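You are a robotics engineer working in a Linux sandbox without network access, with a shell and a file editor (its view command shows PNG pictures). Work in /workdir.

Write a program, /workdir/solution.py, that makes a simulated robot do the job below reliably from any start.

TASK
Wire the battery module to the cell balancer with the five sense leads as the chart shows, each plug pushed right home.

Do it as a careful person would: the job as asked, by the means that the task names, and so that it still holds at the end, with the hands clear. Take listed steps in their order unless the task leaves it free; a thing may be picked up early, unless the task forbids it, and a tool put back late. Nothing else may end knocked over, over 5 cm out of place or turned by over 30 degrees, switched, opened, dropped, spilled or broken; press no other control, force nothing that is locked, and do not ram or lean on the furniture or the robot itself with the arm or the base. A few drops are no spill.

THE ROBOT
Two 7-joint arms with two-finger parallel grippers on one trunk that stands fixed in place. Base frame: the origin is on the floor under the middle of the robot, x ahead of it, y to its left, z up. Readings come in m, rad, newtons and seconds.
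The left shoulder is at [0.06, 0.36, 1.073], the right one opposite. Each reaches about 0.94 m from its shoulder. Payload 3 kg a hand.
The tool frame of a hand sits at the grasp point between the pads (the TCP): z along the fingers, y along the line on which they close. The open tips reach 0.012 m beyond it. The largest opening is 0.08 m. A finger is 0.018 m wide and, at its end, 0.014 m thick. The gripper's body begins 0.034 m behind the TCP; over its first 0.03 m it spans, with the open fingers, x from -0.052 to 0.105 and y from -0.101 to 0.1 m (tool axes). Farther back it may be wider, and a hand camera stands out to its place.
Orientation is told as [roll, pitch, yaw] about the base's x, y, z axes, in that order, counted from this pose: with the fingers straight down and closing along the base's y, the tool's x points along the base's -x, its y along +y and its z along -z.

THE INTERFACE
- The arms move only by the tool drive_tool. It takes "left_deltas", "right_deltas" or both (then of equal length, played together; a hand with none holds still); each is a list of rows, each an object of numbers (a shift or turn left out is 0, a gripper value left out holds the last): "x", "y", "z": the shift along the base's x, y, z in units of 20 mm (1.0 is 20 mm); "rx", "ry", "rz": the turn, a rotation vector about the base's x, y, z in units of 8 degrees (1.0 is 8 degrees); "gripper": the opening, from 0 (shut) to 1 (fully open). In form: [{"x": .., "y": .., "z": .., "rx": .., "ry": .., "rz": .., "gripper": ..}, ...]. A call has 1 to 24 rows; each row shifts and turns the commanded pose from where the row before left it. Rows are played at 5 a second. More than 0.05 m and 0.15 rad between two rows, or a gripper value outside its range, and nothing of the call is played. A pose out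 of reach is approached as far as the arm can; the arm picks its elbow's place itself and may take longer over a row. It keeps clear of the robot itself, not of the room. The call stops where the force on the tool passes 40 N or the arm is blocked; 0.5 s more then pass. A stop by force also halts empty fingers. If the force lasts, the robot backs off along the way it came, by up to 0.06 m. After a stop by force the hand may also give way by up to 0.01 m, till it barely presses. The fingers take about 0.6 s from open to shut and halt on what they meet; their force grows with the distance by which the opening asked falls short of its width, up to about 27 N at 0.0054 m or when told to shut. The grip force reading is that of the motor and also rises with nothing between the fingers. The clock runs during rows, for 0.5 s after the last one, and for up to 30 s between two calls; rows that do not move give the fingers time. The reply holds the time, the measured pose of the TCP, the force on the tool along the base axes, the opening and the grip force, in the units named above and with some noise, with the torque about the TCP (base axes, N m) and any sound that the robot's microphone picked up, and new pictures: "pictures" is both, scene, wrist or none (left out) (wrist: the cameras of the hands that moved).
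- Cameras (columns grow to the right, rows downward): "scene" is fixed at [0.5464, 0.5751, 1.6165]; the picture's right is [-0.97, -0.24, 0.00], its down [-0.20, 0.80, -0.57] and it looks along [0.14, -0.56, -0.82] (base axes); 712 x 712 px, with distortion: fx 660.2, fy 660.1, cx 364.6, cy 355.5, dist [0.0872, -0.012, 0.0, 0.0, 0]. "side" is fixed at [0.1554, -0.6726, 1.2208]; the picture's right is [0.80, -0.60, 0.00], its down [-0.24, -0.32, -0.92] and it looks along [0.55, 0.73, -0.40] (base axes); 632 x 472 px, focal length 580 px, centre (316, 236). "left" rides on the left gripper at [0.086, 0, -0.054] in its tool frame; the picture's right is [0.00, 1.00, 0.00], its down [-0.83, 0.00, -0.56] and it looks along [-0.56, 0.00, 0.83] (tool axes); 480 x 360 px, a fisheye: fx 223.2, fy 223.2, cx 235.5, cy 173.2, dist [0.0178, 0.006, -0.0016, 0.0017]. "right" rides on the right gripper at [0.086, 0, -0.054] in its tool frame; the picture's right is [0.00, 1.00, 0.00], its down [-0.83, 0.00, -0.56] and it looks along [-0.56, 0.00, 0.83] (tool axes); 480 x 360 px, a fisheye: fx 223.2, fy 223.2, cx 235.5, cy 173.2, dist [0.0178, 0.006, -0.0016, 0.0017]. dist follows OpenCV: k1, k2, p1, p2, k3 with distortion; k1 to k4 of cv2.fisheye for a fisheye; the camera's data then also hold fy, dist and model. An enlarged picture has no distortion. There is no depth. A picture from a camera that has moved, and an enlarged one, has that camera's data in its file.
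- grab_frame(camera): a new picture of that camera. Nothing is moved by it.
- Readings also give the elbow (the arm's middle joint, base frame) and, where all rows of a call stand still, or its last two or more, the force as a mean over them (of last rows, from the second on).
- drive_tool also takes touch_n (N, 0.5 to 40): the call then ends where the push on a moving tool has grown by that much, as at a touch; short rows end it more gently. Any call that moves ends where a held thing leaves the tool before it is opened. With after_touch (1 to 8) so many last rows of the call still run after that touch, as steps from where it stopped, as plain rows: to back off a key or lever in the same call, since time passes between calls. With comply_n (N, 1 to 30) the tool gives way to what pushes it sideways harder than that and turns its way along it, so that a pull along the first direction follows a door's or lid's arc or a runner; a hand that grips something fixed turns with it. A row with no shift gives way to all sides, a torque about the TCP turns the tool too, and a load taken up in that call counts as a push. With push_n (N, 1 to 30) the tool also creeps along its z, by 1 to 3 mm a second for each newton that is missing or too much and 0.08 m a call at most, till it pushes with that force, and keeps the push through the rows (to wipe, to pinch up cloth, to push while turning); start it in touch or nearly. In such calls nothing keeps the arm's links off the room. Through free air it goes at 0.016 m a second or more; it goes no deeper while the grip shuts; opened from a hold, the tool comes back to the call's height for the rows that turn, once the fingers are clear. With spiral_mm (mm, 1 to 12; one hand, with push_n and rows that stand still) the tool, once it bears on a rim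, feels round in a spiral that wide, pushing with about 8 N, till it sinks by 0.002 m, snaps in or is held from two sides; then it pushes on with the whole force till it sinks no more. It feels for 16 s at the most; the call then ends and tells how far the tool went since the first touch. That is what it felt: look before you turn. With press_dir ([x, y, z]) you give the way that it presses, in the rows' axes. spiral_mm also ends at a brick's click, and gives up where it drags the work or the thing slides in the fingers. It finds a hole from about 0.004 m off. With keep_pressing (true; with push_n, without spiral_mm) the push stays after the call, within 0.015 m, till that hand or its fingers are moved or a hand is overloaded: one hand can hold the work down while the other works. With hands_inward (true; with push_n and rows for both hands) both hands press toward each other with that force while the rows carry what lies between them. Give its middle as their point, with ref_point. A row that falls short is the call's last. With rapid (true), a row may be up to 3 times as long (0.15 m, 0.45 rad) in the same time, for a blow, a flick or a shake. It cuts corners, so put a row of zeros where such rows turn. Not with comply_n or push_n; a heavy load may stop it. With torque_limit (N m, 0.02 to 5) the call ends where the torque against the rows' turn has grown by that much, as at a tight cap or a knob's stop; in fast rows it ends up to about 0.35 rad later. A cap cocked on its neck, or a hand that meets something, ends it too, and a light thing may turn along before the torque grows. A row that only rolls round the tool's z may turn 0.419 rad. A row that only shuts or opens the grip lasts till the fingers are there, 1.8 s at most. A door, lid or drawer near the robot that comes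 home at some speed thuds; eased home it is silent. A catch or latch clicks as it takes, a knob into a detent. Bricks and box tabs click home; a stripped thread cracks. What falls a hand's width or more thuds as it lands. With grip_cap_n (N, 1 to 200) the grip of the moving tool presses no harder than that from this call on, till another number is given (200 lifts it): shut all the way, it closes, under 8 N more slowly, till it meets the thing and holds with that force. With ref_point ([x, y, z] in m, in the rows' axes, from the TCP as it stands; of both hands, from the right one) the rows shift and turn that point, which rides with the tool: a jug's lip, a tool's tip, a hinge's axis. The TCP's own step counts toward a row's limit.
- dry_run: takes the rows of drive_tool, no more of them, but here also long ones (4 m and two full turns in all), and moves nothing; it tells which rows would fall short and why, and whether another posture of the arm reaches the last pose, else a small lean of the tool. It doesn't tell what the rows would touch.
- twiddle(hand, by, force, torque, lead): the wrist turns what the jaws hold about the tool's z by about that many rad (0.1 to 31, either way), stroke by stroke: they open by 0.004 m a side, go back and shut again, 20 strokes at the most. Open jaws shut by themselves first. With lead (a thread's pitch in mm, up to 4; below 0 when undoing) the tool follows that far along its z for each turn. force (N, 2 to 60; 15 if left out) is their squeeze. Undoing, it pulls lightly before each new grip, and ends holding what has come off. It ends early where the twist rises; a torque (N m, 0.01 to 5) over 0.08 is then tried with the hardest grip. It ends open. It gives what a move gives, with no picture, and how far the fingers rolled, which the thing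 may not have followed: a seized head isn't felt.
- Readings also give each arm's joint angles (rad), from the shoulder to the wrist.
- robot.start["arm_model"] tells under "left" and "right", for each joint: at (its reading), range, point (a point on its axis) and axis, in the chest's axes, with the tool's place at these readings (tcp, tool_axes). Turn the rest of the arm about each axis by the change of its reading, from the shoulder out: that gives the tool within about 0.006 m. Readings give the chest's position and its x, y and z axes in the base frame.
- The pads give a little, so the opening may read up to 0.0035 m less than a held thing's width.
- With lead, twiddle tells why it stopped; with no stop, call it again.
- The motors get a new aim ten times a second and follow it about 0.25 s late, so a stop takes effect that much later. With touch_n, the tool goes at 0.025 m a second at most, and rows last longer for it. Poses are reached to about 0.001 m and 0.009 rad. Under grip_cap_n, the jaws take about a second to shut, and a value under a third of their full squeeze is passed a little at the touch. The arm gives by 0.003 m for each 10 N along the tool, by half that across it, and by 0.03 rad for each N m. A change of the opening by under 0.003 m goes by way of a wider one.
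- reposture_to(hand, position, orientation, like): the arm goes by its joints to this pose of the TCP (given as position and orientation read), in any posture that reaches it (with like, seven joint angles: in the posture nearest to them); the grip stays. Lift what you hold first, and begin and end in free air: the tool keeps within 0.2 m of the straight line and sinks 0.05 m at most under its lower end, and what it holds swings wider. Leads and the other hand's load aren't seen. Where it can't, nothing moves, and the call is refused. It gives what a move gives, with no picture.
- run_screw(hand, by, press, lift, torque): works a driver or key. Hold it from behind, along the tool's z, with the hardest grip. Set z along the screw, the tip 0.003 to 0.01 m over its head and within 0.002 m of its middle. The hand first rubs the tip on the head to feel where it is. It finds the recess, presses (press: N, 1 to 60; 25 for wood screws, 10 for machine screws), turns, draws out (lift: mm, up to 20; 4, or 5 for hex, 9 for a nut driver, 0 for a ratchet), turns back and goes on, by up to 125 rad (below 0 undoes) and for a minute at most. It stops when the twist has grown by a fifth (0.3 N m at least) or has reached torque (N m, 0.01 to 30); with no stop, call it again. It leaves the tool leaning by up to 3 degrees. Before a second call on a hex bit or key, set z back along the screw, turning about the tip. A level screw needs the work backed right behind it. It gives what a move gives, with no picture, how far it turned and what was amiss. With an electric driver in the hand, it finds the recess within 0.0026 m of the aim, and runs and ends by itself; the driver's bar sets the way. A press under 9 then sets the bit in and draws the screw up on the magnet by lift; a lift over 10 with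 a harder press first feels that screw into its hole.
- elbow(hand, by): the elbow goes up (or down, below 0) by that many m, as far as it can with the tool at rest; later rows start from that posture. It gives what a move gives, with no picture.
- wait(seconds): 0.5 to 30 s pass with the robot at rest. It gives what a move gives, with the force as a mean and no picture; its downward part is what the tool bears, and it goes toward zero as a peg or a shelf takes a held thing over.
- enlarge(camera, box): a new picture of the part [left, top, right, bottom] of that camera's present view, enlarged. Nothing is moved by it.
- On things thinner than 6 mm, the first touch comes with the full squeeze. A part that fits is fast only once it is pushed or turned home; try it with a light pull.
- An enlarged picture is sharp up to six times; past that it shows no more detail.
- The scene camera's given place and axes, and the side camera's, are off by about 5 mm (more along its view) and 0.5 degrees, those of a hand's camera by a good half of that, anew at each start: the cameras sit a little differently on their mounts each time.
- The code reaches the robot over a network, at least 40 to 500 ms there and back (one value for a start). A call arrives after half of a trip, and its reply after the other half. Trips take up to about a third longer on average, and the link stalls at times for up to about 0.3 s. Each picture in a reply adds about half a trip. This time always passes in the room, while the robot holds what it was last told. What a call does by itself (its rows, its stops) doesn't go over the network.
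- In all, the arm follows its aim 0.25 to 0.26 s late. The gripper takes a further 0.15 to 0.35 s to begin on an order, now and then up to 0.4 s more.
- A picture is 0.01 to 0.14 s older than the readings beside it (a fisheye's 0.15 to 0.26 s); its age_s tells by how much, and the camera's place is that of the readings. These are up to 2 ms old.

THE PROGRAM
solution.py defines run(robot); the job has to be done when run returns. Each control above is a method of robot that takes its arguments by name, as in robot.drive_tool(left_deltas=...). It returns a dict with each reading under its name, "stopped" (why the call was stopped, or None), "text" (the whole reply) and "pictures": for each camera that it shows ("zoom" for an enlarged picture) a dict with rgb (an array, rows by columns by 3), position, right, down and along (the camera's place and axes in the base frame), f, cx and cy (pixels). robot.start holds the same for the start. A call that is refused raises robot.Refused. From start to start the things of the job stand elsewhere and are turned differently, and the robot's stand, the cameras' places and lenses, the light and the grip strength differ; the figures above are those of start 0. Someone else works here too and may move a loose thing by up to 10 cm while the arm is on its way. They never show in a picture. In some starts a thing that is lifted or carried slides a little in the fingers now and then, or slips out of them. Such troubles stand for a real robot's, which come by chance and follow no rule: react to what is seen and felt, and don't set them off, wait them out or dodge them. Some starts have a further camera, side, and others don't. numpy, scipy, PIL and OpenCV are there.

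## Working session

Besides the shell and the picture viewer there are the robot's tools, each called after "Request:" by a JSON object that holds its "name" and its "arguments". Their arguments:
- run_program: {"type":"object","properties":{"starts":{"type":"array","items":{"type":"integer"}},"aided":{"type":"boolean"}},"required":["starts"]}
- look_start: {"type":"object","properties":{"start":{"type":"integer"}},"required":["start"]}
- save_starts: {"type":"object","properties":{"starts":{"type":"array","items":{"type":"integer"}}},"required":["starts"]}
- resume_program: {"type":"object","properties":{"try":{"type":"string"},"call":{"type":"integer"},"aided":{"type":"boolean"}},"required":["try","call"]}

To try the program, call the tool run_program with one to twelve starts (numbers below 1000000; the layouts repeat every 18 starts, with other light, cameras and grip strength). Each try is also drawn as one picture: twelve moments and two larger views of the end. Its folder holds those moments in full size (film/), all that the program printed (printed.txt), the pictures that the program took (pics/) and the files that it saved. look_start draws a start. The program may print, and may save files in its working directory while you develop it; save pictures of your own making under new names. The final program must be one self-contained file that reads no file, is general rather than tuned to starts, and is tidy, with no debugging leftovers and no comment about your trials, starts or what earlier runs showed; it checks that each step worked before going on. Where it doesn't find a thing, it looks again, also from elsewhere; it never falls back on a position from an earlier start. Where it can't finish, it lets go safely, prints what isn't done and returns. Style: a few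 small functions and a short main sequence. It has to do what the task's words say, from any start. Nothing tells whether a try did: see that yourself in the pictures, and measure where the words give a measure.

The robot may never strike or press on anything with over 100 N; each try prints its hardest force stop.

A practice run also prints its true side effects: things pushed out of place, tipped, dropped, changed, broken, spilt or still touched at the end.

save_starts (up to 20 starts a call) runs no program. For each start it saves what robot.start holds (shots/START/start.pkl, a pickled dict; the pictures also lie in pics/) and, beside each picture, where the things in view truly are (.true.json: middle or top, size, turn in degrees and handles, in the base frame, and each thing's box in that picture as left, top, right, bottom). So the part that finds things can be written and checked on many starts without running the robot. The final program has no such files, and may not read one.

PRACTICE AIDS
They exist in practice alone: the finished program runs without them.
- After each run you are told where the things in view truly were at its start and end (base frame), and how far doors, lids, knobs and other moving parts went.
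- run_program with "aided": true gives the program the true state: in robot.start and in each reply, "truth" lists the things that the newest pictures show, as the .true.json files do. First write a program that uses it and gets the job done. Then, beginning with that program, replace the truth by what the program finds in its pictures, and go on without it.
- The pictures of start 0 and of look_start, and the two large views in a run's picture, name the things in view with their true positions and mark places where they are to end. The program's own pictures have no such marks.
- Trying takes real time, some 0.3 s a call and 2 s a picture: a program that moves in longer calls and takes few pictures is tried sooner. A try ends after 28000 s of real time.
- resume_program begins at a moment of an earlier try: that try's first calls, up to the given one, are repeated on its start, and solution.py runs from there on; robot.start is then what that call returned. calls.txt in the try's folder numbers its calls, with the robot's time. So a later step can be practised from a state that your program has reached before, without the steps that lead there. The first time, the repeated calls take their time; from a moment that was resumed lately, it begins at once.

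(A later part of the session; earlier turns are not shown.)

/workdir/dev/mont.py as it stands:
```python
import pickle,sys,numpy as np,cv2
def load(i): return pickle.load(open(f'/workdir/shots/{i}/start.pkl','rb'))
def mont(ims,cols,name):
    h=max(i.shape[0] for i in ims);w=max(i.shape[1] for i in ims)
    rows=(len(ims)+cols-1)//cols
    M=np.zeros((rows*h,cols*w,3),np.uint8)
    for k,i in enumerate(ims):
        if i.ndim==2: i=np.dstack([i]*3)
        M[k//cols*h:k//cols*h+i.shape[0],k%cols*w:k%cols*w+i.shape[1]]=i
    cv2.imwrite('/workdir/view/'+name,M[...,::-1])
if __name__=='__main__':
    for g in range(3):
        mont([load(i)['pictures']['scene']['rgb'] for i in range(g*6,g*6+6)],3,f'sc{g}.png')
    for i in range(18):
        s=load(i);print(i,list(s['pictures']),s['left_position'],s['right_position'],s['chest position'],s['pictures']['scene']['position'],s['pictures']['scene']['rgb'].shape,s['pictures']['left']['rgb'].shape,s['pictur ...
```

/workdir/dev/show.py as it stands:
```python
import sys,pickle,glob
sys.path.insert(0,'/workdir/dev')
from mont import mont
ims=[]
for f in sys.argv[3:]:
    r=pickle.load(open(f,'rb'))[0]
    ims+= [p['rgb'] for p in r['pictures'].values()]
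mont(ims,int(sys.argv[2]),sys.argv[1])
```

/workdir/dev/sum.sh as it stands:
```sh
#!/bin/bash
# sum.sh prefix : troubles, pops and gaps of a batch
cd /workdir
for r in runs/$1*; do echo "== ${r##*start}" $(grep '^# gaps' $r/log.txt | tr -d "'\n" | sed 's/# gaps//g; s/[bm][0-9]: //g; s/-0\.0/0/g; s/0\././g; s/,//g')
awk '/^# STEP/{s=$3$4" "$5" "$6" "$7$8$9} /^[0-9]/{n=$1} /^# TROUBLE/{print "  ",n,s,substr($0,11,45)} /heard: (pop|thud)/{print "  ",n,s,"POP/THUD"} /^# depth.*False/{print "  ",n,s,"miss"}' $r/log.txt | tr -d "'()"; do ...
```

Request:
{"name": "run_program", "arguments": {"starts": [305,312,313,314,315,316,317,318,319,320,321,322]}}

```text
start 305: the program ran to its end; ended at 830 s after 367 calls; force stops 0; side effects: none; picture: runs/023_start305/film.png
truly, at the start (base frame, m): black sense lead middle [0.645, 0.266, 0.742]; black plug middle [0.635, 0.538, 0.747], turned -178.0 degrees; black plug middle [0.655, -0.006, 0.747], turned -178.0 degrees; white sense lead middle [0.576, 0.313, 0.742]; white plug middle [0.586, 0.585, 0.747], turned 178.0 degrees; white plug middle [0.566, 0.041, 0.747], turned 178.0 degrees; yellow sense lead middle [0.714, 0.271, 0.742]; yellow plug middle [0.706, 0.543, 0.747], turned -174.0 degrees; yellow plug middle [0.722, 0.0, 0.747], turned -178.0 degrees; blue sense lead middle [0.676, 0.116, 0.742]; blue plug middle [0.669, 0.388, 0.747], turned -179.0 degrees; blue plug middle [0.683, -0.155, 0.747], turned -179.0 degrees; red sense lead middle [0.73, 0.14, 0.744]; red plug middle [0.648, 0.396, 0.748], turned -155.0 degrees; red plug middle [0.771, -0.128, 0.747], turned -172.0 degrees
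truly, at the end (base frame, m): black sense lead middle [0.659, 0.272, 0.757]; black plug middle [0.76, 0.455, 0.79], turned 80.0 degrees; black plug middle [0.76, 0.155, 0.79], turned -90.0 degrees; white sense lead middle [0.637, 0.267, 0.76]; white plug middle [0.76, 0.415, 0.79], turned 90.0 degrees; white plug middle [0.76, 0.115, 0.79], turned -90.0 degrees; yellow sense lead middle [0.684, 0.233, 0.784]; yellow plug middle [0.76, 0.375, 0.79], turned 90.0 degrees; yellow plug middle [0.76, 0.075, 0.79], turned -90.0 degrees; blue sense lead middle [0.647, 0.159, 0.76]; blue plug middle [0.76, 0.335, 0.79], turned 91.0 degrees; blue plug middle [0.76, 0.035, 0.79], turned -90.0 degrees; red sense lead middle [0.661, 0.161, 0.755]; red plug middle [0.76, 0.295, 0.79], turned 90.0 degrees; red plug middle [0.76, -0.005, 0.79], turned -90.0 degrees
All five leads are plugged in.
{'shift': 4, 'haul': 1, 'plug_in': 12, 'trouble': 2, 'press': 1}

start 312: the program ran to its end; ended at 740 s after 368 calls; force stops 0; side effects: none; picture: runs/023_start312/film.png
truly, at the start (base frame, m): black sense lead middle [0.731, 0.115, 0.742]; black plug middle [0.741, 0.387, 0.747], turned 178.0 degrees; black plug middle [0.722, -0.157, 0.747], turned 178.0 degrees; white sense lead middle [0.622, 0.257, 0.742]; white plug middle [0.644, 0.528, 0.747], turned 175.0 degrees; white plug middle [0.599, -0.014, 0.747], turned 175.0 degrees; yellow sense lead middle [0.711, 0.231, 0.742]; yellow plug middle [0.71, 0.503, 0.747], turned -180.0 degrees; yellow plug middle [0.713, -0.041, 0.747], turned -180.0 degrees; blue sense lead middle [0.57, 0.068, 0.742]; blue plug middle [0.569, 0.34, 0.747], turned -180.0 degrees; blue plug middle [0.571,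 -0.204, 0.747], turned -180.0 degrees; red sense lead middle [0.662, 0.016, 0.742]; red plug middle [0.695, 0.286, 0.747], turned 173.0 degrees; red plug middle [0.629, -0.254, 0.747], turned 173.0 degrees
truly, at the end (base frame, m): black sense lead middle [0.639, 0.247, 0.763]; black plug middle [0.76, 0.405, 0.79], turned 83.0 degrees; black plug middle [0.76, 0.105, 0.79], turned 90.0 degrees; white sense lead middle [0.642, 0.231, 0.758]; white plug middle [0.76, 0.365, 0.79], turned 90.0 degrees; white plug middle [0.76, 0.065, 0.79], turned -90.0 degrees; yellow sense lead middle [0.643, 0.186, 0.759]; yellow plug middle [0.76, 0.325, 0.79], turned 90.0 degrees; yellow plug middle [0.76, 0.025, 0.79], turned -90.0 degrees; blue sense lead middle [0.637, 0.125, 0.761]; blue plug middle [0.76, 0.285, 0.79], turned 90.0 degrees; blue plug middle [0.76, -0.015, 0.79], turned -90.0 degrees; red sense lead middle [0.653, 0.073, 0.758]; red plug middle [0.76, 0.245, 0.79], turned 90.0 degrees; red plug middle [0.76, -0.055, 0.79], turned -90.0 degrees
All five leads are plugged in.
{'shift': 4, 'haul': 2, 'plug_in': 11}

start 313: the program ran to its end; ended at 592 s after 277 calls; force stops 0; side effects: none; picture: runs/023_start313/film.png
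truly, at the start (base frame, m): black sense lead middle [0.658, 0.273, 0.742]; black plug middle [0.656, 0.545, 0.747], turned -180.0 degrees; black plug middle [0.66, 0.001, 0.747], turned -180.0 degrees; white sense lead middle [0.581, 0.275, 0.742]; white plug middle [0.577, 0.547, 0.747], turned -179.0 degrees; white plug middle [0.585, 0.003, 0.747], turned -175.0 degrees; yellow sense lead middle [0.742, 0.27, 0.743]; yellow plug middle [0.777, 0.537, 0.747], turned 160.0 degrees; yellow plug middle [0.714, 0.0, 0.747], turned 173.0 degrees; blue sense lead middle [0.605, 0.153, 0.742]; blue plug middle [0.619, 0.425, 0.747], turned 177.0 degrees; blue plug middle [0.587, -0.118, 0.747], turned 175.0 degrees; red sense lead middle [0.713, 0.152, 0.742]; red plug middle [0.697, 0.424, 0.747], turned -177.0 degrees; red plug middle [0.729, -0.119, 0.747], turned -177.0 degrees
truly, at the end (base frame, m): black sense lead middle [0.659, 0.275, 0.757]; black plug middle [0.76, 0.455, 0.79], turned 90.0 degrees; black plug middle [0.76, 0.155, 0.79], turned -90.0 degrees; white sense lead middle [0.637, 0.266, 0.76]; white plug middle [0.76, 0.415, 0.79], turned 90.0 degrees; white plug middle [0.76, 0.115, 0.79], turned -90.0 degrees; yellow sense lead middle [0.644, 0.235, 0.757]; yellow plug middle [0.76, 0.375, 0.79], turned 90.0 degrees; yellow plug middle [0.76, 0.075, 0.79], turned -90.0 degrees; blue sense lead middle [0.645, 0.189, 0.76]; blue plug middle [0.76, 0.335, 0.79], turned 90.0 degrees; blue plug middle [0.76, 0.035, 0.79], turned -90.0 degrees; red sense lead middle [0.645, 0.138, 0.758]; red plug middle [0.76, 0.295, 0.79], turned 90.0 degrees; red plug middle [0.76, -0.005, 0.79], turned -90.0 degrees
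All five leads are plugged in.
{'shift': 2, 'haul': 1, 'plug_in': 10}

start 314: the program ran to its end; ended at 952 s after 445 calls; force stops 0; side effects: none; picture: runs/023_start314/film.png
truly, at the start (base frame, m): black sense lead middle [0.71, 0.349, 0.743]; black plug middle [0.754, 0.617, 0.747], turned 170.0 degrees; black plug middle [0.663, 0.081, 0.747], turned 171.0 degrees; white sense lead middle [0.613, 0.298, 0.742]; white plug middle [0.642, 0.568, 0.747], turned 174.0 degrees; white plug middle [0.585, 0.028, 0.747], turned 174.0 degrees; yellow sense lead middle [0.751, 0.266, 0.742]; yellow plug middle [0.777, 0.537, 0.747], turned 172.0 degrees; yellow plug middle [0.727, -0.004, 0.747], turned 175.0 degrees; blue sense lead middle [0.623, 0.23, 0.743]; blue plug middle [0.602, 0.5, 0.747], turned -177.0 degrees; blue plug middle [0.642, -0.041, 0.747], turned -176.0 degrees; red sense lead middle [0.692, 0.216, 0.742]; red plug middle [0.697, 0.484, 0.747], turned 178.0 degrees; red plug middle [0.688, -0.052, 0.747], turned 179.0 degrees
truly, at the end (base frame, m): black sense lead middle [0.679, 0.311, 0.765]; black plug middle [0.76, 0.455, 0.79], turned 85.0 degrees; black plug middle [0.76, 0.155, 0.79], turned -90.0 degrees; white sense lead middle [0.653, 0.283, 0.762]; white plug middle [0.76, 0.415, 0.79], turned 90.0 degrees; white plug middle [0.76, 0.114, 0.79], turned -89.0 degrees; yellow sense lead middle [0.644, 0.222, 0.757]; yellow plug middle [0.76, 0.375, 0.79], turned -102.0 degrees; yellow plug middle [0.76, 0.075, 0.79], turned -90.0 degrees; blue sense lead middle [0.644, 0.203, 0.757]; blue plug middle [0.76, 0.335, 0.79], turned 90.0 degrees; blue plug middle [0.76, 0.035, 0.79], turned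 -90.0 degrees; red sense lead middle [0.673, 0.171, 0.776]; red plug middle [0.76, 0.295, 0.79], turned 90.0 degrees; red plug middle [0.76, -0.005, 0.79], turned -82.0 degrees
All five leads are plugged in.
{'shift': 3, 'haul': 2, 'plug_in': 15, 'trouble': 4, 'press': 1}

start 315: the program ran to its end; ended at 1019 s after 456 calls; force stops 3, the hardest at 47 N; side effects: none; picture: runs/023_start315/film.png
truly, at the start (base frame, m): black sense lead middle [0.64, 0.174, 0.742]; black plug middle [0.642, 0.444, 0.747], turned 179.0 degrees; black plug middle [0.634, -0.096, 0.747], turned -175.0 degrees; white sense lead middle [0.603, 0.213, 0.742]; white plug middle [0.607, 0.485, 0.747], turned 179.0 degrees; white plug middle [0.599, -0.059, 0.747], turned 179.0 degrees; yellow sense lead middle [0.716, 0.207, 0.743]; yellow plug middle [0.708, 0.479, 0.747], turned -178.0 degrees; yellow plug middle [0.722, -0.065, 0.747], turned -179.0 degrees; blue sense lead middle [0.639, 0.028, 0.743]; blue plug middle [0.623, 0.293, 0.747], turned 166.0 degrees; blue plug middle [0.66, -0.242, 0.747], turned -176.0 degrees; red sense lead middle [0.712, 0.05, 0.742]; red plug middle [0.677, 0.32, 0.747], turned -173.0 degrees; red plug middle [0.747, -0.219, 0.747], turned -173.0 degrees; wiring chart middle [1.043, -0.104, 0.902], turned -117.0 degrees
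truly, at the end (base frame, m): black sense lead middle [0.706, 0.19, 0.778]; black plug middle [0.76, 0.355, 0.79], turned 91.0 degrees; black plug middle [0.76, 0.055, 0.79], turned -91.0 degrees; white sense lead middle [0.705, 0.188, 0.78]; white plug middle [0.76, 0.015, 0.79], turned -92.0 degrees; white plug middle [0.76, 0.315, 0.79], turned -94.0 degrees; yellow sense lead middle [0.645, 0.139, 0.758]; yellow plug middle [0.76, 0.275, 0.79], turned 90.0 degrees; yellow plug middle [0.76, -0.025, 0.79], turned -90.0 degrees; blue sense lead middle [0.649, 0.061, 0.756]; blue plug middle [0.76, 0.235, 0.79], turned 91.0 degrees; blue plug middle [0.76, -0.065, 0.79], turned -90.0 degrees; red sense lead middle [0.661, 0.071, 0.76]; red plug middle [0.76, 0.195, 0.79], turned 90.0 degrees; red plug middle [0.76, -0.105, 0.79], turned -112.0 degrees
Not plugged right home: B1
{'shift': 5, 'haul': 1, 'plug_in': 12, 'trouble': 2, 'press': 4}

start 316: the program ran to its end; ended at 487 s after 247 calls; force stops 0; side effects: none; picture: runs/023_start316/film.png
truly, at the start (base frame, m): black sense lead middle [0.666, 0.211, 0.742]; black plug middle [0.661, 0.483, 0.747], turned -179.0 degrees; black plug middle [0.672, -0.061, 0.747], turned -179.0 degrees; white sense lead middle [0.598, 0.189, 0.742]; white plug middle [0.621, 0.46, 0.747], turned 175.0 degrees; white plug middle [0.574, -0.082, 0.747], turned 175.0 degrees; yellow sense lead middle [0.732, 0.183, 0.742]; yellow plug middle [0.741, 0.452, 0.747], turned -178.0 degrees; yellow plug middle [0.726, -0.087, 0.747], turned 178.0 degrees; blue sense lead middle [0.625, 0.105, 0.742]; blue plug middle [0.632, 0.377, 0.747], turned 178.0 degrees; blue plug middle [0.618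, -0.167, 0.747], turned 178.0 degrees; red sense lead middle [0.704, -0.024, 0.743]; red plug middle [0.751, 0.235, 0.747], turned 153.0 degrees; red plug middle [0.691, -0.292, 0.747], turned 174.0 degrees
truly, at the end (base frame, m): black sense lead middle [0.649, 0.209, 0.756]; black plug middle [0.76, 0.355, 0.79], turned 90.0 degrees; black plug middle [0.76, 0.055, 0.79], turned -90.0 degrees; white sense lead middle [0.637, 0.164, 0.761]; white plug middle [0.76, 0.315, 0.79], turned 90.0 degrees; white plug middle [0.76, 0.015, 0.79], turned -90.0 degrees; yellow sense lead middle [0.656, 0.151, 0.759]; yellow plug middle [0.76, 0.275, 0.79], turned 90.0 degrees; yellow plug middle [0.76, -0.025, 0.79], turned -90.0 degrees; blue sense lead middle [0.649, 0.102, 0.759]; blue plug middle [0.76, 0.235, 0.79], turned 90.0 degrees; blue plug middle [0.76, -0.065, 0.79], turned -90.0 degrees; red sense lead middle [0.649, 0.024, 0.76]; red plug middle [0.76, 0.195, 0.79], turned 90.0 degrees; red plug middle [0.76, -0.105, 0.79], turned -90.0 degrees
All five leads are plugged in.
{'shift': 3, 'plug_in': 10}

start 317: the program ran to its end; ended at 522 s after 240 calls; force stops 0; side effects: none; picture: runs/023_start317/film.png
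truly, at the start (base frame, m): black sense lead middle [0.659, 0.222, 0.742]; black plug middle [0.666, 0.494, 0.747], turned 179.0 degrees; black plug middle [0.649, -0.049, 0.747], turned 176.0 degrees; white sense lead middle [0.593, 0.163, 0.742]; white plug middle [0.619, 0.432, 0.747], turned 175.0 degrees; white plug middle [0.57, -0.107, 0.747], turned 176.0 degrees; yellow sense lead middle [0.747, 0.089, 0.742]; yellow plug middle [0.738, 0.361, 0.747], turned -178.0 degrees; yellow plug middle [0.757, -0.183, 0.747], turned -178.0 degrees; blue sense lead middle [0.588, 0.018, 0.743]; blue plug middle [0.568, 0.281, 0.747], turned 165.0 degrees; blue plug middle [0.612, -0.25, 0.747], turned -173.0 degrees; red sense lead middle [0.674, 0.121, 0.742]; red plug middle [0.694, 0.393, 0.747], turned 175.0 degrees; red plug middle [0.65, -0.149, 0.747], turned 167.0 degrees
truly, at the end (base frame, m): black sense lead middle [0.645, 0.197, 0.757]; black plug middle [0.76, 0.355, 0.79], turned 90.0 degrees; black plug middle [0.76, 0.055, 0.79], turned -90.0 degrees; white sense lead middle [0.637, 0.164, 0.762]; white plug middle [0.76, 0.315, 0.79], turned 90.0 degrees; white plug middle [0.76, 0.015, 0.79], turned -90.0 degrees; yellow sense lead middle [0.646, 0.102, 0.76]; yellow plug middle [0.76, 0.275, 0.79], turned 90.0 degrees; yellow plug middle [0.76, -0.025, 0.79], turned -90.0 degrees; blue sense lead middle [0.638, 0.076, 0.763]; blue plug middle [0.76, 0.235, 0.79], turned 131.0 degrees; blue plug middle [0.76, -0.065, 0.79], turned -90.0 degrees; red sense lead middle [0.658, 0.08, 0.759]; red plug middle [0.76, 0.195, 0.79], turned 90.0 degrees; red plug middle [0.76, -0.105, 0.79], turned -177.0 degrees
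All five leads are plugged in.
{'shift': 1, 'haul': 1, 'plug_in': 10}

start 318: the program ran to its end; ended at 619 s after 311 calls; force stops 0; side effects: none; picture: runs/023_start318/film.png
truly, at the start (base frame, m): black sense lead middle [0.642, 0.247, 0.742]; black plug middle [0.645, 0.519, 0.747], turned 179.0 degrees; black plug middle [0.638, -0.025, 0.747], turned 179.0 degrees; white sense lead middle [0.578, 0.148, 0.742]; white plug middle [0.583, 0.419, 0.747], turned 179.0 degrees; white plug middle [0.57, -0.123, 0.747], turned 180.0 degrees; yellow sense lead middle [0.714, 0.227, 0.742]; yellow plug middle [0.686, 0.498, 0.747], turned -174.0 degrees; yellow plug middle [0.741, -0.043, 0.747], turned -174.0 degrees; blue sense lead middle [0.58, 0.05, 0.743]; blue plug middle [0.563, 0.318, 0.747], turned 172.0 degrees; blue plug middle [0.582, -0.216, 0.747], turned 165.0 degrees; red sense lead middle [0.685, 0.128, 0.743]; red plug middle [0.607, 0.387, 0.747], turned -151.0 degrees; red plug middle [0.736, -0.139, 0.747], turned -170.0 degrees
truly, at the end (base frame, m): black sense lead middle [0.645, 0.238, 0.759]; black plug middle [0.76, 0.405, 0.79], turned 90.0 degrees; black plug middle [0.76, 0.105, 0.79], turned -90.0 degrees; white sense lead middle [0.637, 0.21, 0.763]; white plug middle [0.76, 0.365, 0.79], turned -112.0 degrees; white plug middle [0.76, 0.065, 0.79], turned -90.0 degrees; yellow sense lead middle [0.648, 0.202, 0.762]; yellow plug middle [0.76, 0.325, 0.79], turned 90.0 degrees; yellow plug middle [0.76, 0.025, 0.79], turned 90.0 degrees; blue sense lead middle [0.641, 0.133, 0.763]; blue plug middle [0.76, 0.285, 0.79], turned 92.0 degrees; blue plug middle [0.76, -0.015, 0.79], turned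 -90.0 degrees; red sense lead middle [0.639, 0.104, 0.761]; red plug middle [0.76, 0.245, 0.79], turned 90.0 degrees; red plug middle [0.76, -0.055, 0.79], turned -90.0 degrees
All five leads are plugged in.
{'shift': 4, 'haul': 1, 'plug_in': 11, 'trouble': 2}

start 319: the program ran to its end; ended at 673 s after 298 calls; force stops 0; side effects: none; picture: runs/023_start319/film.png
truly, at the start (base frame, m): black sense lead middle [0.674, 0.227, 0.742]; black plug middle [0.689, 0.499, 0.747], turned 177.0 degrees; black plug middle [0.659, -0.045, 0.747], turned 177.0 degrees; white sense lead middle [0.605, 0.235, 0.742]; white plug middle [0.606, 0.507, 0.747], turned 180.0 degrees; white plug middle [0.603, -0.037, 0.747], turned 180.0 degrees; yellow sense lead middle [0.76, 0.225, 0.742]; yellow plug middle [0.771, 0.497, 0.747], turned 178.0 degrees; yellow plug middle [0.75, -0.046, 0.747], turned 177.0 degrees; blue sense lead middle [0.746, 0.01, 0.743]; blue plug middle [0.734, 0.281, 0.747], turned -169.0 degrees; blue plug middle [0.757, -0.262, 0.747], turned -177.0 degrees; red sense lead middle [0.736, 0.145, 0.742]; red plug middle [0.754, 0.416, 0.747], turned 178.0 degrees; red plug middle [0.713, -0.126, 0.747], turned 176.0 degrees; wiring chart middle [1.006, -0.128, 0.902], turned -108.0 degrees
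truly, at the end (base frame, m): black sense lead middle [0.647, 0.206, 0.756]; black plug middle [0.76, 0.355, 0.79], turned 90.0 degrees; black plug middle [0.76, 0.055, 0.79], turned -90.0 degrees; white sense lead middle [0.637, 0.167, 0.76]; white plug middle [0.76, 0.315, 0.79], turned 90.0 degrees; white plug middle [0.76, 0.015, 0.79], turned -90.0 degrees; yellow sense lead middle [0.663, 0.161, 0.763]; yellow plug middle [0.76, 0.275, 0.79], turned 90.0 degrees; yellow plug middle [0.76, -0.025, 0.79], turned 37.0 degrees; blue sense lead middle [0.663, 0.043, 0.768]; blue plug middle [0.76, 0.235, 0.79], turned -123.0 degrees; blue plug middle [0.76, -0.065, 0.79], turned 172.0 degrees; red sense lead middle [0.673, 0.093, 0.767]; red plug middle [0.76, 0.195, 0.79], turned 90.0 degrees; red plug middle [0.76, -0.105, 0.79], turned -91.0 degrees
All five leads are plugged in.
{'shift': 3, 'haul': 2, 'plug_in': 10}

start 320: the program ran to its end; ended at 544 s after 282 calls; force stops 0; side effects: none; picture: runs/023_start320/film.png
truly, at the start (base frame, m): black sense lead middle [0.699, 0.123, 0.743]; black plug middle [0.762, 0.387, 0.747], turned 168.0 degrees; black plug middle [0.652, -0.144, 0.747], turned 173.0 degrees; white sense lead middle [0.574, 0.109, 0.742]; white plug middle [0.579, 0.381, 0.747], turned 179.0 degrees; white plug middle [0.568, -0.163, 0.747], turned 179.0 degrees; yellow sense lead middle [0.721, 0.13, 0.742]; yellow plug middle [0.701, 0.401, 0.747], turned -175.0 degrees; yellow plug middle [0.745, -0.141, 0.747], turned -175.0 degrees; blue sense lead middle [0.609, 0.039, 0.742]; blue plug middle [0.618, 0.311, 0.747], turned 178.0 degrees; blue plug middle [0.599, -0.233, 0.747], turned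 178.0 degrees; red sense lead middle [0.692, 0.004, 0.743]; red plug middle [0.687, 0.274, 0.747], turned -178.0 degrees; red plug middle [0.702, -0.266, 0.747], turned -179.0 degrees; wiring chart middle [0.996, -0.197, 0.902], turned -96.0 degrees
truly, at the end (base frame, m): black sense lead middle [0.644, 0.152, 0.758]; black plug middle [0.76, 0.305, 0.79], turned 90.0 degrees; black plug middle [0.76, 0.005, 0.79], turned -90.0 degrees; white sense lead middle [0.637, 0.111, 0.762]; white plug middle [0.76, 0.265, 0.79], turned 90.0 degrees; white plug middle [0.76, -0.035, 0.79], turned -90.0 degrees; yellow sense lead middle [0.649, 0.075, 0.759]; yellow plug middle [0.76, 0.225, 0.79], turned 108.0 degrees; yellow plug middle [0.76, -0.075, 0.79], turned 141.0 degrees; blue sense lead middle [0.638, 0.039, 0.76]; blue plug middle [0.76, 0.185, 0.79], turned 90.0 degrees; blue plug middle [0.76, -0.115, 0.79], turned -90.0 degrees; red sense lead middle [0.659, 0.0, 0.763]; red plug middle [0.76, 0.145, 0.79], turned 90.0 degrees; red plug middle [0.76, -0.155, 0.79], turned -90.0 degrees
All five leads are plugged in.
{'shift': 3, 'haul': 1, 'plug_in': 10}

start 321: the program ran to its end; ended at 652 s after 295 calls; force stops 0; side effects: none; picture: runs/023_start321/film.png
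truly, at the start (base frame, m): black sense lead middle [0.76, 0.233, 0.742]; black plug middle [0.782, 0.504, 0.747], turned 174.0 degrees; black plug middle [0.741, -0.038, 0.747], turned 176.0 degrees; white sense lead middle [0.575, 0.092, 0.742]; white plug middle [0.564, 0.364, 0.747], turned -178.0 degrees; white plug middle [0.587, -0.179, 0.747], turned -178.0 degrees; yellow sense lead middle [0.723, 0.114, 0.742]; yellow plug middle [0.727, 0.386, 0.747], turned 179.0 degrees; yellow plug middle [0.719, -0.158, 0.747], turned 179.0 degrees; blue sense lead middle [0.639, 0.175, 0.742]; blue plug middle [0.605, 0.444, 0.747], turned -173.0 degrees; blue plug middle [0.672, -0.095, 0.747], turned -173.0 degrees; red sense lead middle [0.7, 0.04, 0.742]; red plug middle [0.699, 0.312, 0.747], turned -180.0 degrees; red plug middle [0.702, -0.232, 0.747], turned -180.0 degrees; wiring chart middle [1.008, -0.158, 0.902], turned -89.0 degrees
truly, at the end (base frame, m): black sense lead middle [0.65, 0.228, 0.76]; black plug middle [0.76, 0.355, 0.79], turned 88.0 degrees; black plug middle [0.76, 0.055, 0.79], turned -91.0 degrees; white sense lead middle [0.638, 0.158, 0.76]; white plug middle [0.76, 0.315, 0.79], turned 90.0 degrees; white plug middle [0.76, 0.015, 0.79], turned -90.0 degrees; yellow sense lead middle [0.648, 0.115, 0.762]; yellow plug middle [0.76, 0.275, 0.79], turned 90.0 degrees; yellow plug middle [0.76, -0.025, 0.79], turned -90.0 degrees; blue sense lead middle [0.652, 0.108, 0.761]; blue plug middle [0.76, 0.235, 0.79], turned 90.0 degrees; blue plug middle [0.76, -0.065, 0.79], turned -84.0 degrees; red sense lead middle [0.652, 0.042, 0.759]; red plug middle [0.76, 0.195, 0.79], turned 90.0 degrees; red plug middle [0.76, -0.105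, 0.79], turned -134.0 degrees
All five leads are plugged in.
{'shift': 4, 'haul': 1, 'plug_in': 10}

start 322: the program ran to its end; ended at 573 s after 273 calls; force stops 0; side effects: none; picture: runs/023_start322/film.png
truly, at the start (base frame, m): black sense lead middle [0.651, -0.016, 0.742]; black plug middle [0.648, 0.256, 0.747], turned -179.0 degrees; black plug middle [0.653, -0.288, 0.747], turned -179.0 degrees; white sense lead middle [0.575, 0.094, 0.742]; white plug middle [0.588, 0.366, 0.747], turned 177.0 degrees; white plug middle [0.562, -0.178, 0.747], turned 177.0 degrees; yellow sense lead middle [0.702, 0.094, 0.742]; yellow plug middle [0.692, 0.365, 0.747], turned -177.0 degrees; yellow plug middle [0.715, -0.177, 0.747], turned -178.0 degrees; blue sense lead middle [0.625, 0.081, 0.742]; blue plug middle [0.641, 0.353, 0.747], turned 177.0 degrees; blue plug middle [0.609, -0.19, 0.747], turned 177.0 degrees; red sense lead middle [0.681, 0.012, 0.743]; red plug middle [0.708, 0.276, 0.747], turned -179.0 degrees; red plug middle [0.692, -0.254, 0.747], turned 176.0 degrees
truly, at the end (base frame, m): black sense lead middle [0.656, 0.07, 0.759]; black plug middle [0.76, 0.255, 0.79], turned -111.0 degrees; black plug middle [0.76, -0.045, 0.79], turned -90.0 degrees; white sense lead middle [0.637, 0.061, 0.762]; white plug middle [0.76, 0.215, 0.79], turned 90.0 degrees; white plug middle [0.76, -0.085, 0.79], turned -90.0 degrees; yellow sense lead middle [0.64, 0.033, 0.761]; yellow plug middle [0.76, 0.175, 0.79], turned 90.0 degrees; yellow plug middle [0.76, -0.125, 0.79], turned -95.0 degrees; blue sense lead middle [0.642, 0.006, 0.763]; blue plug middle [0.76, 0.135, 0.79], turned 90.0 degrees; blue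 plug middle [0.76, -0.165, 0.79], turned -119.0 degrees; red sense lead middle [0.641, -0.034, 0.763]; red plug middle [0.76, 0.095, 0.79], turned 90.0 degrees; red plug middle [0.76, -0.205, 0.79], turned -113.0 degrees
All five leads are plugged in.
{'shift': 4, 'plug_in': 10}
```

```bash
cd /workdir; dev/sum.sh 023; grep -n 'STOP\|stopped\|force' runs/023_start315/log.txt | head -10 | cut -c1-250
```

```text
== 305 {-.3 .7 0 .0 .1} {-.1 -.1 .5 .2 .5} {-.4 .7 .0 0 .2} {-.1 0 .5 .1 .6}
   108 module,3 plug_in left 0,18.0,-0.005 the plug is not in the fingers as it should b
   321 module,3 plug_in left -15,18.0,-0.005 a lead lies over the plug
== 312 {.2 .0 0 .1} {-.2 .2 .0 .2} {.2 0 .0 0 .3} {-.2 0 .2 .1 .2}
   304 balancer,0 haul left 0,18.0,-0.005 POP/THUD
== 313 {.0 .1 0 0 .1} {-.1 .0 .1 0 .4}
== 314 {.5 -.1 .0 .4} {.2 .2 0 .0} {0 1.1 0 .1 .5} {-.3 .0 .3 0 .2} {0 1.1 .0 0 .4} {-.2 .1 .3 0 .1}
   151 module,3 plug_in left 0,18.0,-0.005 a lead lies over the plug
   291 balancer,0 plug_in left 28,18.0,-0.005 a lead lies over the plug
   335 module,0 haul left 0,18.0,-0.005 POP/THUD
   360 module,0 plug_in left 0,18.0,-0.005 the plug is not in the fingers as it should b
   402 balancer,0 plug_in left 15,18.0,-0.005 the plug is not in the fingers as it should b
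== 315 {.0 3.0 .6 0} {-.1 12.9 .2 0 .1} {.0 .5 -.1} {.0 .4 0 .4} {.2 .5 .6 0 -.1} {-.2 3.3 .2 0 .1} {.0 .5 .6 0 0} {-.1 2.4 .3 -.1 .4} {.0 .3 .4 -.1 0} {-.2 4.6 .2 0 .3} {0 .4 .7 .0 -.1} {-.2 4.4 .3 0 .2}
   248 module,4 shift left 28,-32,0.004 the left hand did not reach its place stoppe
   252 module,4 shift left 28,-32,0.004 the left hand did not reach its place stoppe
   255 module,4 plug_in left 0,18.0,-0.005 POP/THUD
   276 module,4 plug_in left 0,18.0,-0.005 POP/THUD
   428 module,1 plug_in left 0,18.0,-0.005 POP/THUD
== 316 {.1 .2 .3 0 -.2} {0 0 .1 .0 .3}
== 317 {.1 .1 .1 -.1 0} {-.2 .2 0 .2 .1}
== 318 {-.3 .3 0 .0 .4} {-.4 0 .2 .1 .4}
   154 balancer,0 plug_in left -28,18.0,-0.005 there is no room for the hand at the plug
   181 balancer,0 shift right -15,-42,0.004 a lead lies over the plug
== 319 {.0 .2 .3 -.1 0} {-.1 0 .1 .1 .2}
== 320 {.3 .2 .2 -.1 0} {0 -.1 .2 .1 .3}
== 321 {0 .3 .2 0 .1} {-.1 .1 .2 0 .3}
== 322 {.3 .2 .3 -.1 -.1} {-.3 .2 0 .3 .0}
68:53 103.0 drive l 1 [0.6492, 0.5514, 0.7592] [0.0, 0.4, 91.8] F [0.1, 0.0, 2.1] w 0.0111 q [0.1, 0.8, -0.4, 1.9, 0.5, 0.6, 1.0] stopped in row 1 (left hand): the force on the tool changed by as much as was asked; the commanded pose now lies on the 
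90:71 137.0 drive r 1 [0.6084, -0.1911, 0.7549] [-0.3, -0.3, -93.8] F [0.4, -0.7, 0.6] w 0.0113 q [0.5, 0.6, -0.2, 2.1, 0.2, 0.4, 1.8] stopped in row 1 (right hand): the force on the tool changed by as much as was asked; the commanded pose now lies o
121:97 204.7 drive l 2 [0.7517, 0.2348, 0.8041] [0.5, -17.5, 0.1] F [-2.0, 0.1, -1.7] w 0.0109 q [0.2, 0.7, -0.1, 1.8, -0.1, 0.3, 0.3] the left tool went since the first touch: [0.0141, 0.0027, 0.0044] heard: snap stopped in row 2 (left hand): it san
154:124 270.3 drive l 2 [0.7544, 0.2747, 0.8055] [0.6, -13.9, 0.0] F [-2.3, 0.9, -0.6] w 0.0112 q [0.1, 0.7, 0.0, 1.8, -0.2, 0.4, 0.3] the left tool went since the first touch: [0.0062, 0.0, 0.0007] heard: snap stopped in row 2 (left hand): it sank a
173:138 297.7 drive r 1 [0.6389, 0.0255, 0.76] [0.0, -18.8, -87.8] F [1.0, 0.3, 1.0] w 0.0131 q [1.1, 1.1, -0.6, 1.3, 0.3, 1.0, 2.1] stops so far: 1, the hardest at 40 N stopped in row 1 (right hand): the force on the tool passed its limit at 40 N (t
179:143 312.3 drive r 2 [0.7544, -0.0237, 0.7999] [-0.5, -8.6, 0.1] F [-1.7, 0.7, -1.2] w 0.0133 q [0.6, 1.0, -0.3, 1.3, 0.2, 0.8, 0.4] the right tool went since the first touch: [0.0138, 0.0012, 0.0024] heard: snap stops so far: 1, the hardest at 40
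203:161 347.4 drive r 2 [0.7526, 0.0555, 0.7998] [-1.1, -18.0, -0.1] F [0.2, 0.6, -1.1] w 0.0111 q [0.7, 1.1, -0.2, 1.2, 0.0, 0.7, 0.6] the right tool went since the first touch: [0.0089, 0.0002, 0.0014] heard: snap stops so far: 1, the hardest at 40
226:178 381.2 drive r 2 [0.7508, 0.015, 0.8018] [-0.6, -20.0, -0.5] F [0.1, -0.6, -0.7] w 0.0111 q [0.8, 1.0, -0.4, 1.4, 0.3, 0.5, 0.5] the right tool went since the first touch: [0.0117, 0.0007, 0.0014] heard: snap stops so far: 1, the hardest at 40
250:196 416.2 drive r 2 [0.7511, -0.065, 0.7994] [-0.5, -17.3, 0.1] F [-0.2, 0.1, -1.0] w 0.0113 q [0.7, 0.9, -0.3, 1.5, 0.2, 0.5, 0.3] the right tool went since the first touch: [0.0127, -0.0006, 0.0015] heard: snap stops so far: 1, the hardest at 4
275:215 453.4 drive l 2 [0.7524, 0.3546, 0.8048] [0.4, -19.7, 0.0] F [-1.0, 0.7, -0.2] w 0.0106 q [-0.1, 0.7, 0.1, 1.9, -0.3, 0.2, 0.2] the left tool went since the first touch: [0.0143, 0.0006, -0.0006] heard: snap stops so far: 1, the hardest at 40
```

View /workdir/runs/023_start315/film.png

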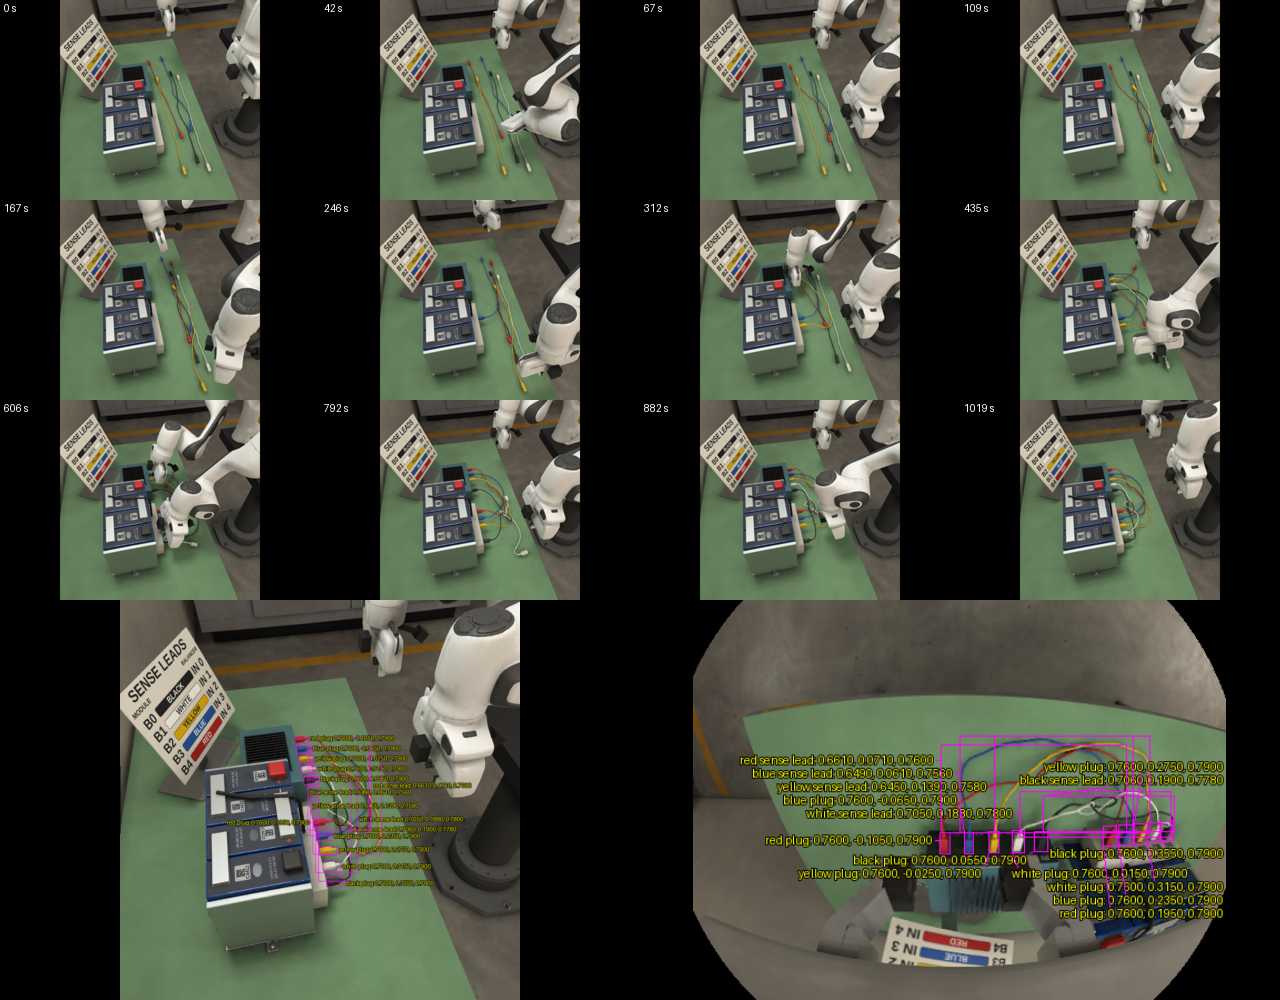

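```bash
cd /workdir; grep -v '^# \(fit\|guess\|held\)' runs/023_start315/log.txt | awk '/^1(3[3-9]|40) |^2(3[5-9]|4[0-9]|5[0-9]) /{print substr($0,1,330)} /^# (STEP|TROUBLE|PRESSED)/{print substr($0,1,120)}' | sed 's/ q \[[^]]*\]//' | tail -75; grep -B8 '^# gaps' runs/023_start315/log.txt | grep enlarge
```

```text
# STEP ('module', 4) shift left (15, -42, 0.004)
# STEP ('module', 2) haul left (0, 0, 0.004)
# STEP ('balancer', 4) shift right (0, 0, 0.004)
# STEP ('module', 3) plug_in left (0, 18.0, -0.005)
# STEP ('module', 2) plug_in left (0, 18.0, -0.005)
# STEP ('balancer', 2) plug_in right (0, 18.0, -0.005)
133 289.2 drive r 7 [0.6402, 0.0311, 0.8362] [0.0, -17.5, -86.5] F [-0.2, 0.7, -0.5] w 0.0218
134 enlarge right [143, 41, 318, 217]
135 293.7 drive r 6 [0.6402, 0.0257, 0.7752] [0.2, -18.6, -88.1] F [-0.8, 0.5, 0.8] w 0.027
136 294.9 drive r 2 [0.638, 0.0268, 0.7756] [-0.2, -18.9, -87.5] F [0.3, -1.0, 0.1] w 0.027
137 296.4 drive r 1 [0.6386, 0.0254, 0.759] [-0.2, -18.9, -87.5] F [-0.5, -0.3, 0.5] w 0.027
138 297.7 drive r 1 [0.6389, 0.0255, 0.76] [0.0, -18.8, -87.8] F [1.0, 0.3, 1.0] w 0.0131 stops so far: 1, the hardest at 40 N stopped in row 1 (right hand): the force on the tool passed its limit at 40 N (the readings are from after the stop); the commanded pose is now the measured one
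139 299.2 drive r 3 [0.6385, 0.0386, 0.8179] [-0.1, -18.8, -87.5] F [0.0, -0.4, -1.1] w 0.0135 stops so far: 1, the hardest at 40 N
140 302.8 drive r 14 [0.6353, -0.0226, 0.8391] [-0.1, 12.1, 0.3] F [-0.1, -0.2, -1.0] w 0.0133 stops so far: 1, the hardest at 40 N
# STEP ('balancer', 0) plug_in right (15, 18.0, -0.005)
# STEP ('balancer', 1) plug_in right (0, 18.0, -0.005)
# STEP ('balancer', 3) plug_in right (0, 18.0, -0.005)
# STEP ('module', 0) plug_in left (0, 18.0, -0.005)
# STEP ('module', 1) plug_in left (0, 18.0, -0.005)
235 493.7 drive l 2 [0.7523, 0.3156, 0.8535] [-0.1, -17.3, 0.1] F [-0.9, -0.9, 1.2] w 0.022 stops so far: 1, the hardest at 40 N
236 496.3 drive l 9 [0.5954, 0.3761, 0.9308] [0.0, -10.1, -0.2] F [0.8, 0.7, 0.8] w 0.022 stops so far: 1, the hardest at 40 N
237 grab_frame left None
238 grab_frame right None
# STEP ('module', 4) shift left (28, -32, 0.004)
239 506.1 drive l 20 [0.5924, 0.2375, 0.8717] [0.1, 39.5, 123.2] F [0.8, -0.5, -0.6] w 0.0371 stops so far: 1, the hardest at 40 N
240 enlarge left [119, 162, 237, 280]
241 508.8 drive l 7 [0.6422, 0.2698, 0.8407] [0.2, 31.9, 123.1] F [-1.3, -0.3, -0.1] w 0.0371 stops so far: 1, the hardest at 40 N
242 enlarge left [166, 141, 309, 285]
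243 512.0 drive l 6 [0.6421, 0.2706, 0.7779] [0.3, 30.7, 123.2] F [-0.4, 0.3, -0.3] w 0.0371 stops so far: 1, the hardest at 40 N
244 513.1 drive l 2 [0.6408, 0.2699, 0.78] [-0.2, 31.1, 123.0] F [0.3, 0.3, -0.3] w 0.0371 stops so far: 1, the hardest at 40 N
245 514.6 drive l 1 [0.6408, 0.2697, 0.7629] [-0.5, 31.1, 122.8] F [3.0, 0.3, 4.2] w 0.0371 stops so far: 1, the hardest at 40 N
246 516.7 drive l 1 [0.6407, 0.2698, 0.7624] [-0.3, 31.1, 123.1] F [2.5, 1.2, 4.3] w 0.0108 stops so far: 1, the hardest at 40 N
247 518.1 drive l 3 [0.6415, 0.2572, 0.8209] [-0.1, 31.0, 123.2] F [0.7, -0.3, -0.2] w 0.0108 stops so far: 1, the hardest at 40 N
248 522.1 drive l 9 [0.6329, 0.3594, 0.8355] [-1.6, 33.5, 86.6] F [5.4, -12.4, -1.8] w 0.0107 stops so far: 2, the hardest at 47 N stopped in row 8 (left hand): the force on the tool passed its limit at 47 N (the readings are from after the stop); the commanded pose is now the measured one
# TROUBLE the left hand did not reach its place (stopped in row 8 (left hand): the force on the tool passed its limit at
249 526.0 drive l 4 [0.6348, 0.3545, 0.7743] [-0.2, 33.9, 87.1] F [3.1, -6.9, 1.3] w 0.0107 stops so far: 2, the hardest at 47 N stopped in row 4 (left hand): the force on the tool changed by as much as was asked; the commanded pose now lies on the row's line, as far along as the tool got
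250 528.2 drive l 1 [0.6356, 0.3501, 0.7754] [-0.4, 34.5, 86.5] F [2.3, -6.0, 1.1] w 0.0214 stops so far: 2, the hardest at 47 N
251 529.4 drive l 2 [0.6329, 0.3505, 0.8248] [0.0, 34.1, 86.7] F [2.5, -7.2, -0.9] w 0.0215 stops so far: 2, the hardest at 47 N
252 532.4 drive l 14 [0.6302, 0.3392, 0.8648] [-2.1, 19.6, 57.1] F [8.5, -10.2, -4.6] w 0.0207 stops so far: 3, the hardest at 47 N stopped in row 7 (left hand): the force on the tool passed its limit at 47 N (the readings are from after the stop); the commanded pose is now the measured one
# TROUBLE the left hand did not reach its place (stopped in row 7 (left hand): the force on the tool passed its limit at
253 grab_frame left None
254 grab_frame right None
# STEP ('module', 4) plug_in left (0, 18.0, -0.005)
255 544.1 drive l 9 [0.5613, 0.322, 0.8723] [-1.1, -9.3, 95.1] F [15.0, -22.2, -5.6] w 0.0208 heard: pop stops so far: 3, the hardest at 47 N
256 enlarge left [112, 66, 246, 200]
257 546.7 drive l 7 [0.6104, 0.3383, 0.8405] [1.4, -18.7, 94.2] F [3.7, -10.5, -1.6] w 0.0218 stops so far: 3, the hardest at 47 N
258 enlarge left [142, 37, 319, 215]
259 550.3 drive l 6 [0.6097, 0.3358, 0.7774] [0.2, -15.2, 98.3] F [3.4, -6.0, 1.3] w 0.0219 stops so far: 3, the hardest at 47 N
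# PRESSED ('balancer', 1) False
# PRESSED ('module', 1) False
# STEP ('module', 1) shift left (0, -32, 0.004)
# STEP ('balancer', 1) shift left (-28, 18.0, -0.005)
# STEP ('balancer', 4) plug_in right (15, 18.0, -0.005)
# STEP ('balancer', 1) plug_in right (15, 18.0, -0.005)
# STEP ('module', 1) plug_in left (0, 18.0, -0.005)
# PRESSED ('module', 1) True
# PRESSED ('module', 1) True
272 enlarge right [205, 1, 285, 216]
275 enlarge left [188, 9, 255, 210]
313 enlarge right [208, 0, 288, 215]
317 enlarge left [192, 13, 259, 212]
410 enlarge right [205, 3, 287, 219]
413 enlarge left [193, 10, 260, 210]
421 enlarge right [204, 0, 283, 213]
424 enlarge left [195, 11, 261, 209]
436 enlarge right [205, 3, 286, 218]
439 enlarge left [195, 12, 261, 212]
447 enlarge right [204, 6, 285, 219]
450 enlarge left [194, 11, 260, 211]
```

```bash
cd /workdir; python3 dev/show.py a.png 3 runs/023_start315/p{237,240,242,253,413,450}.pkl
```

```text
(no output)
```

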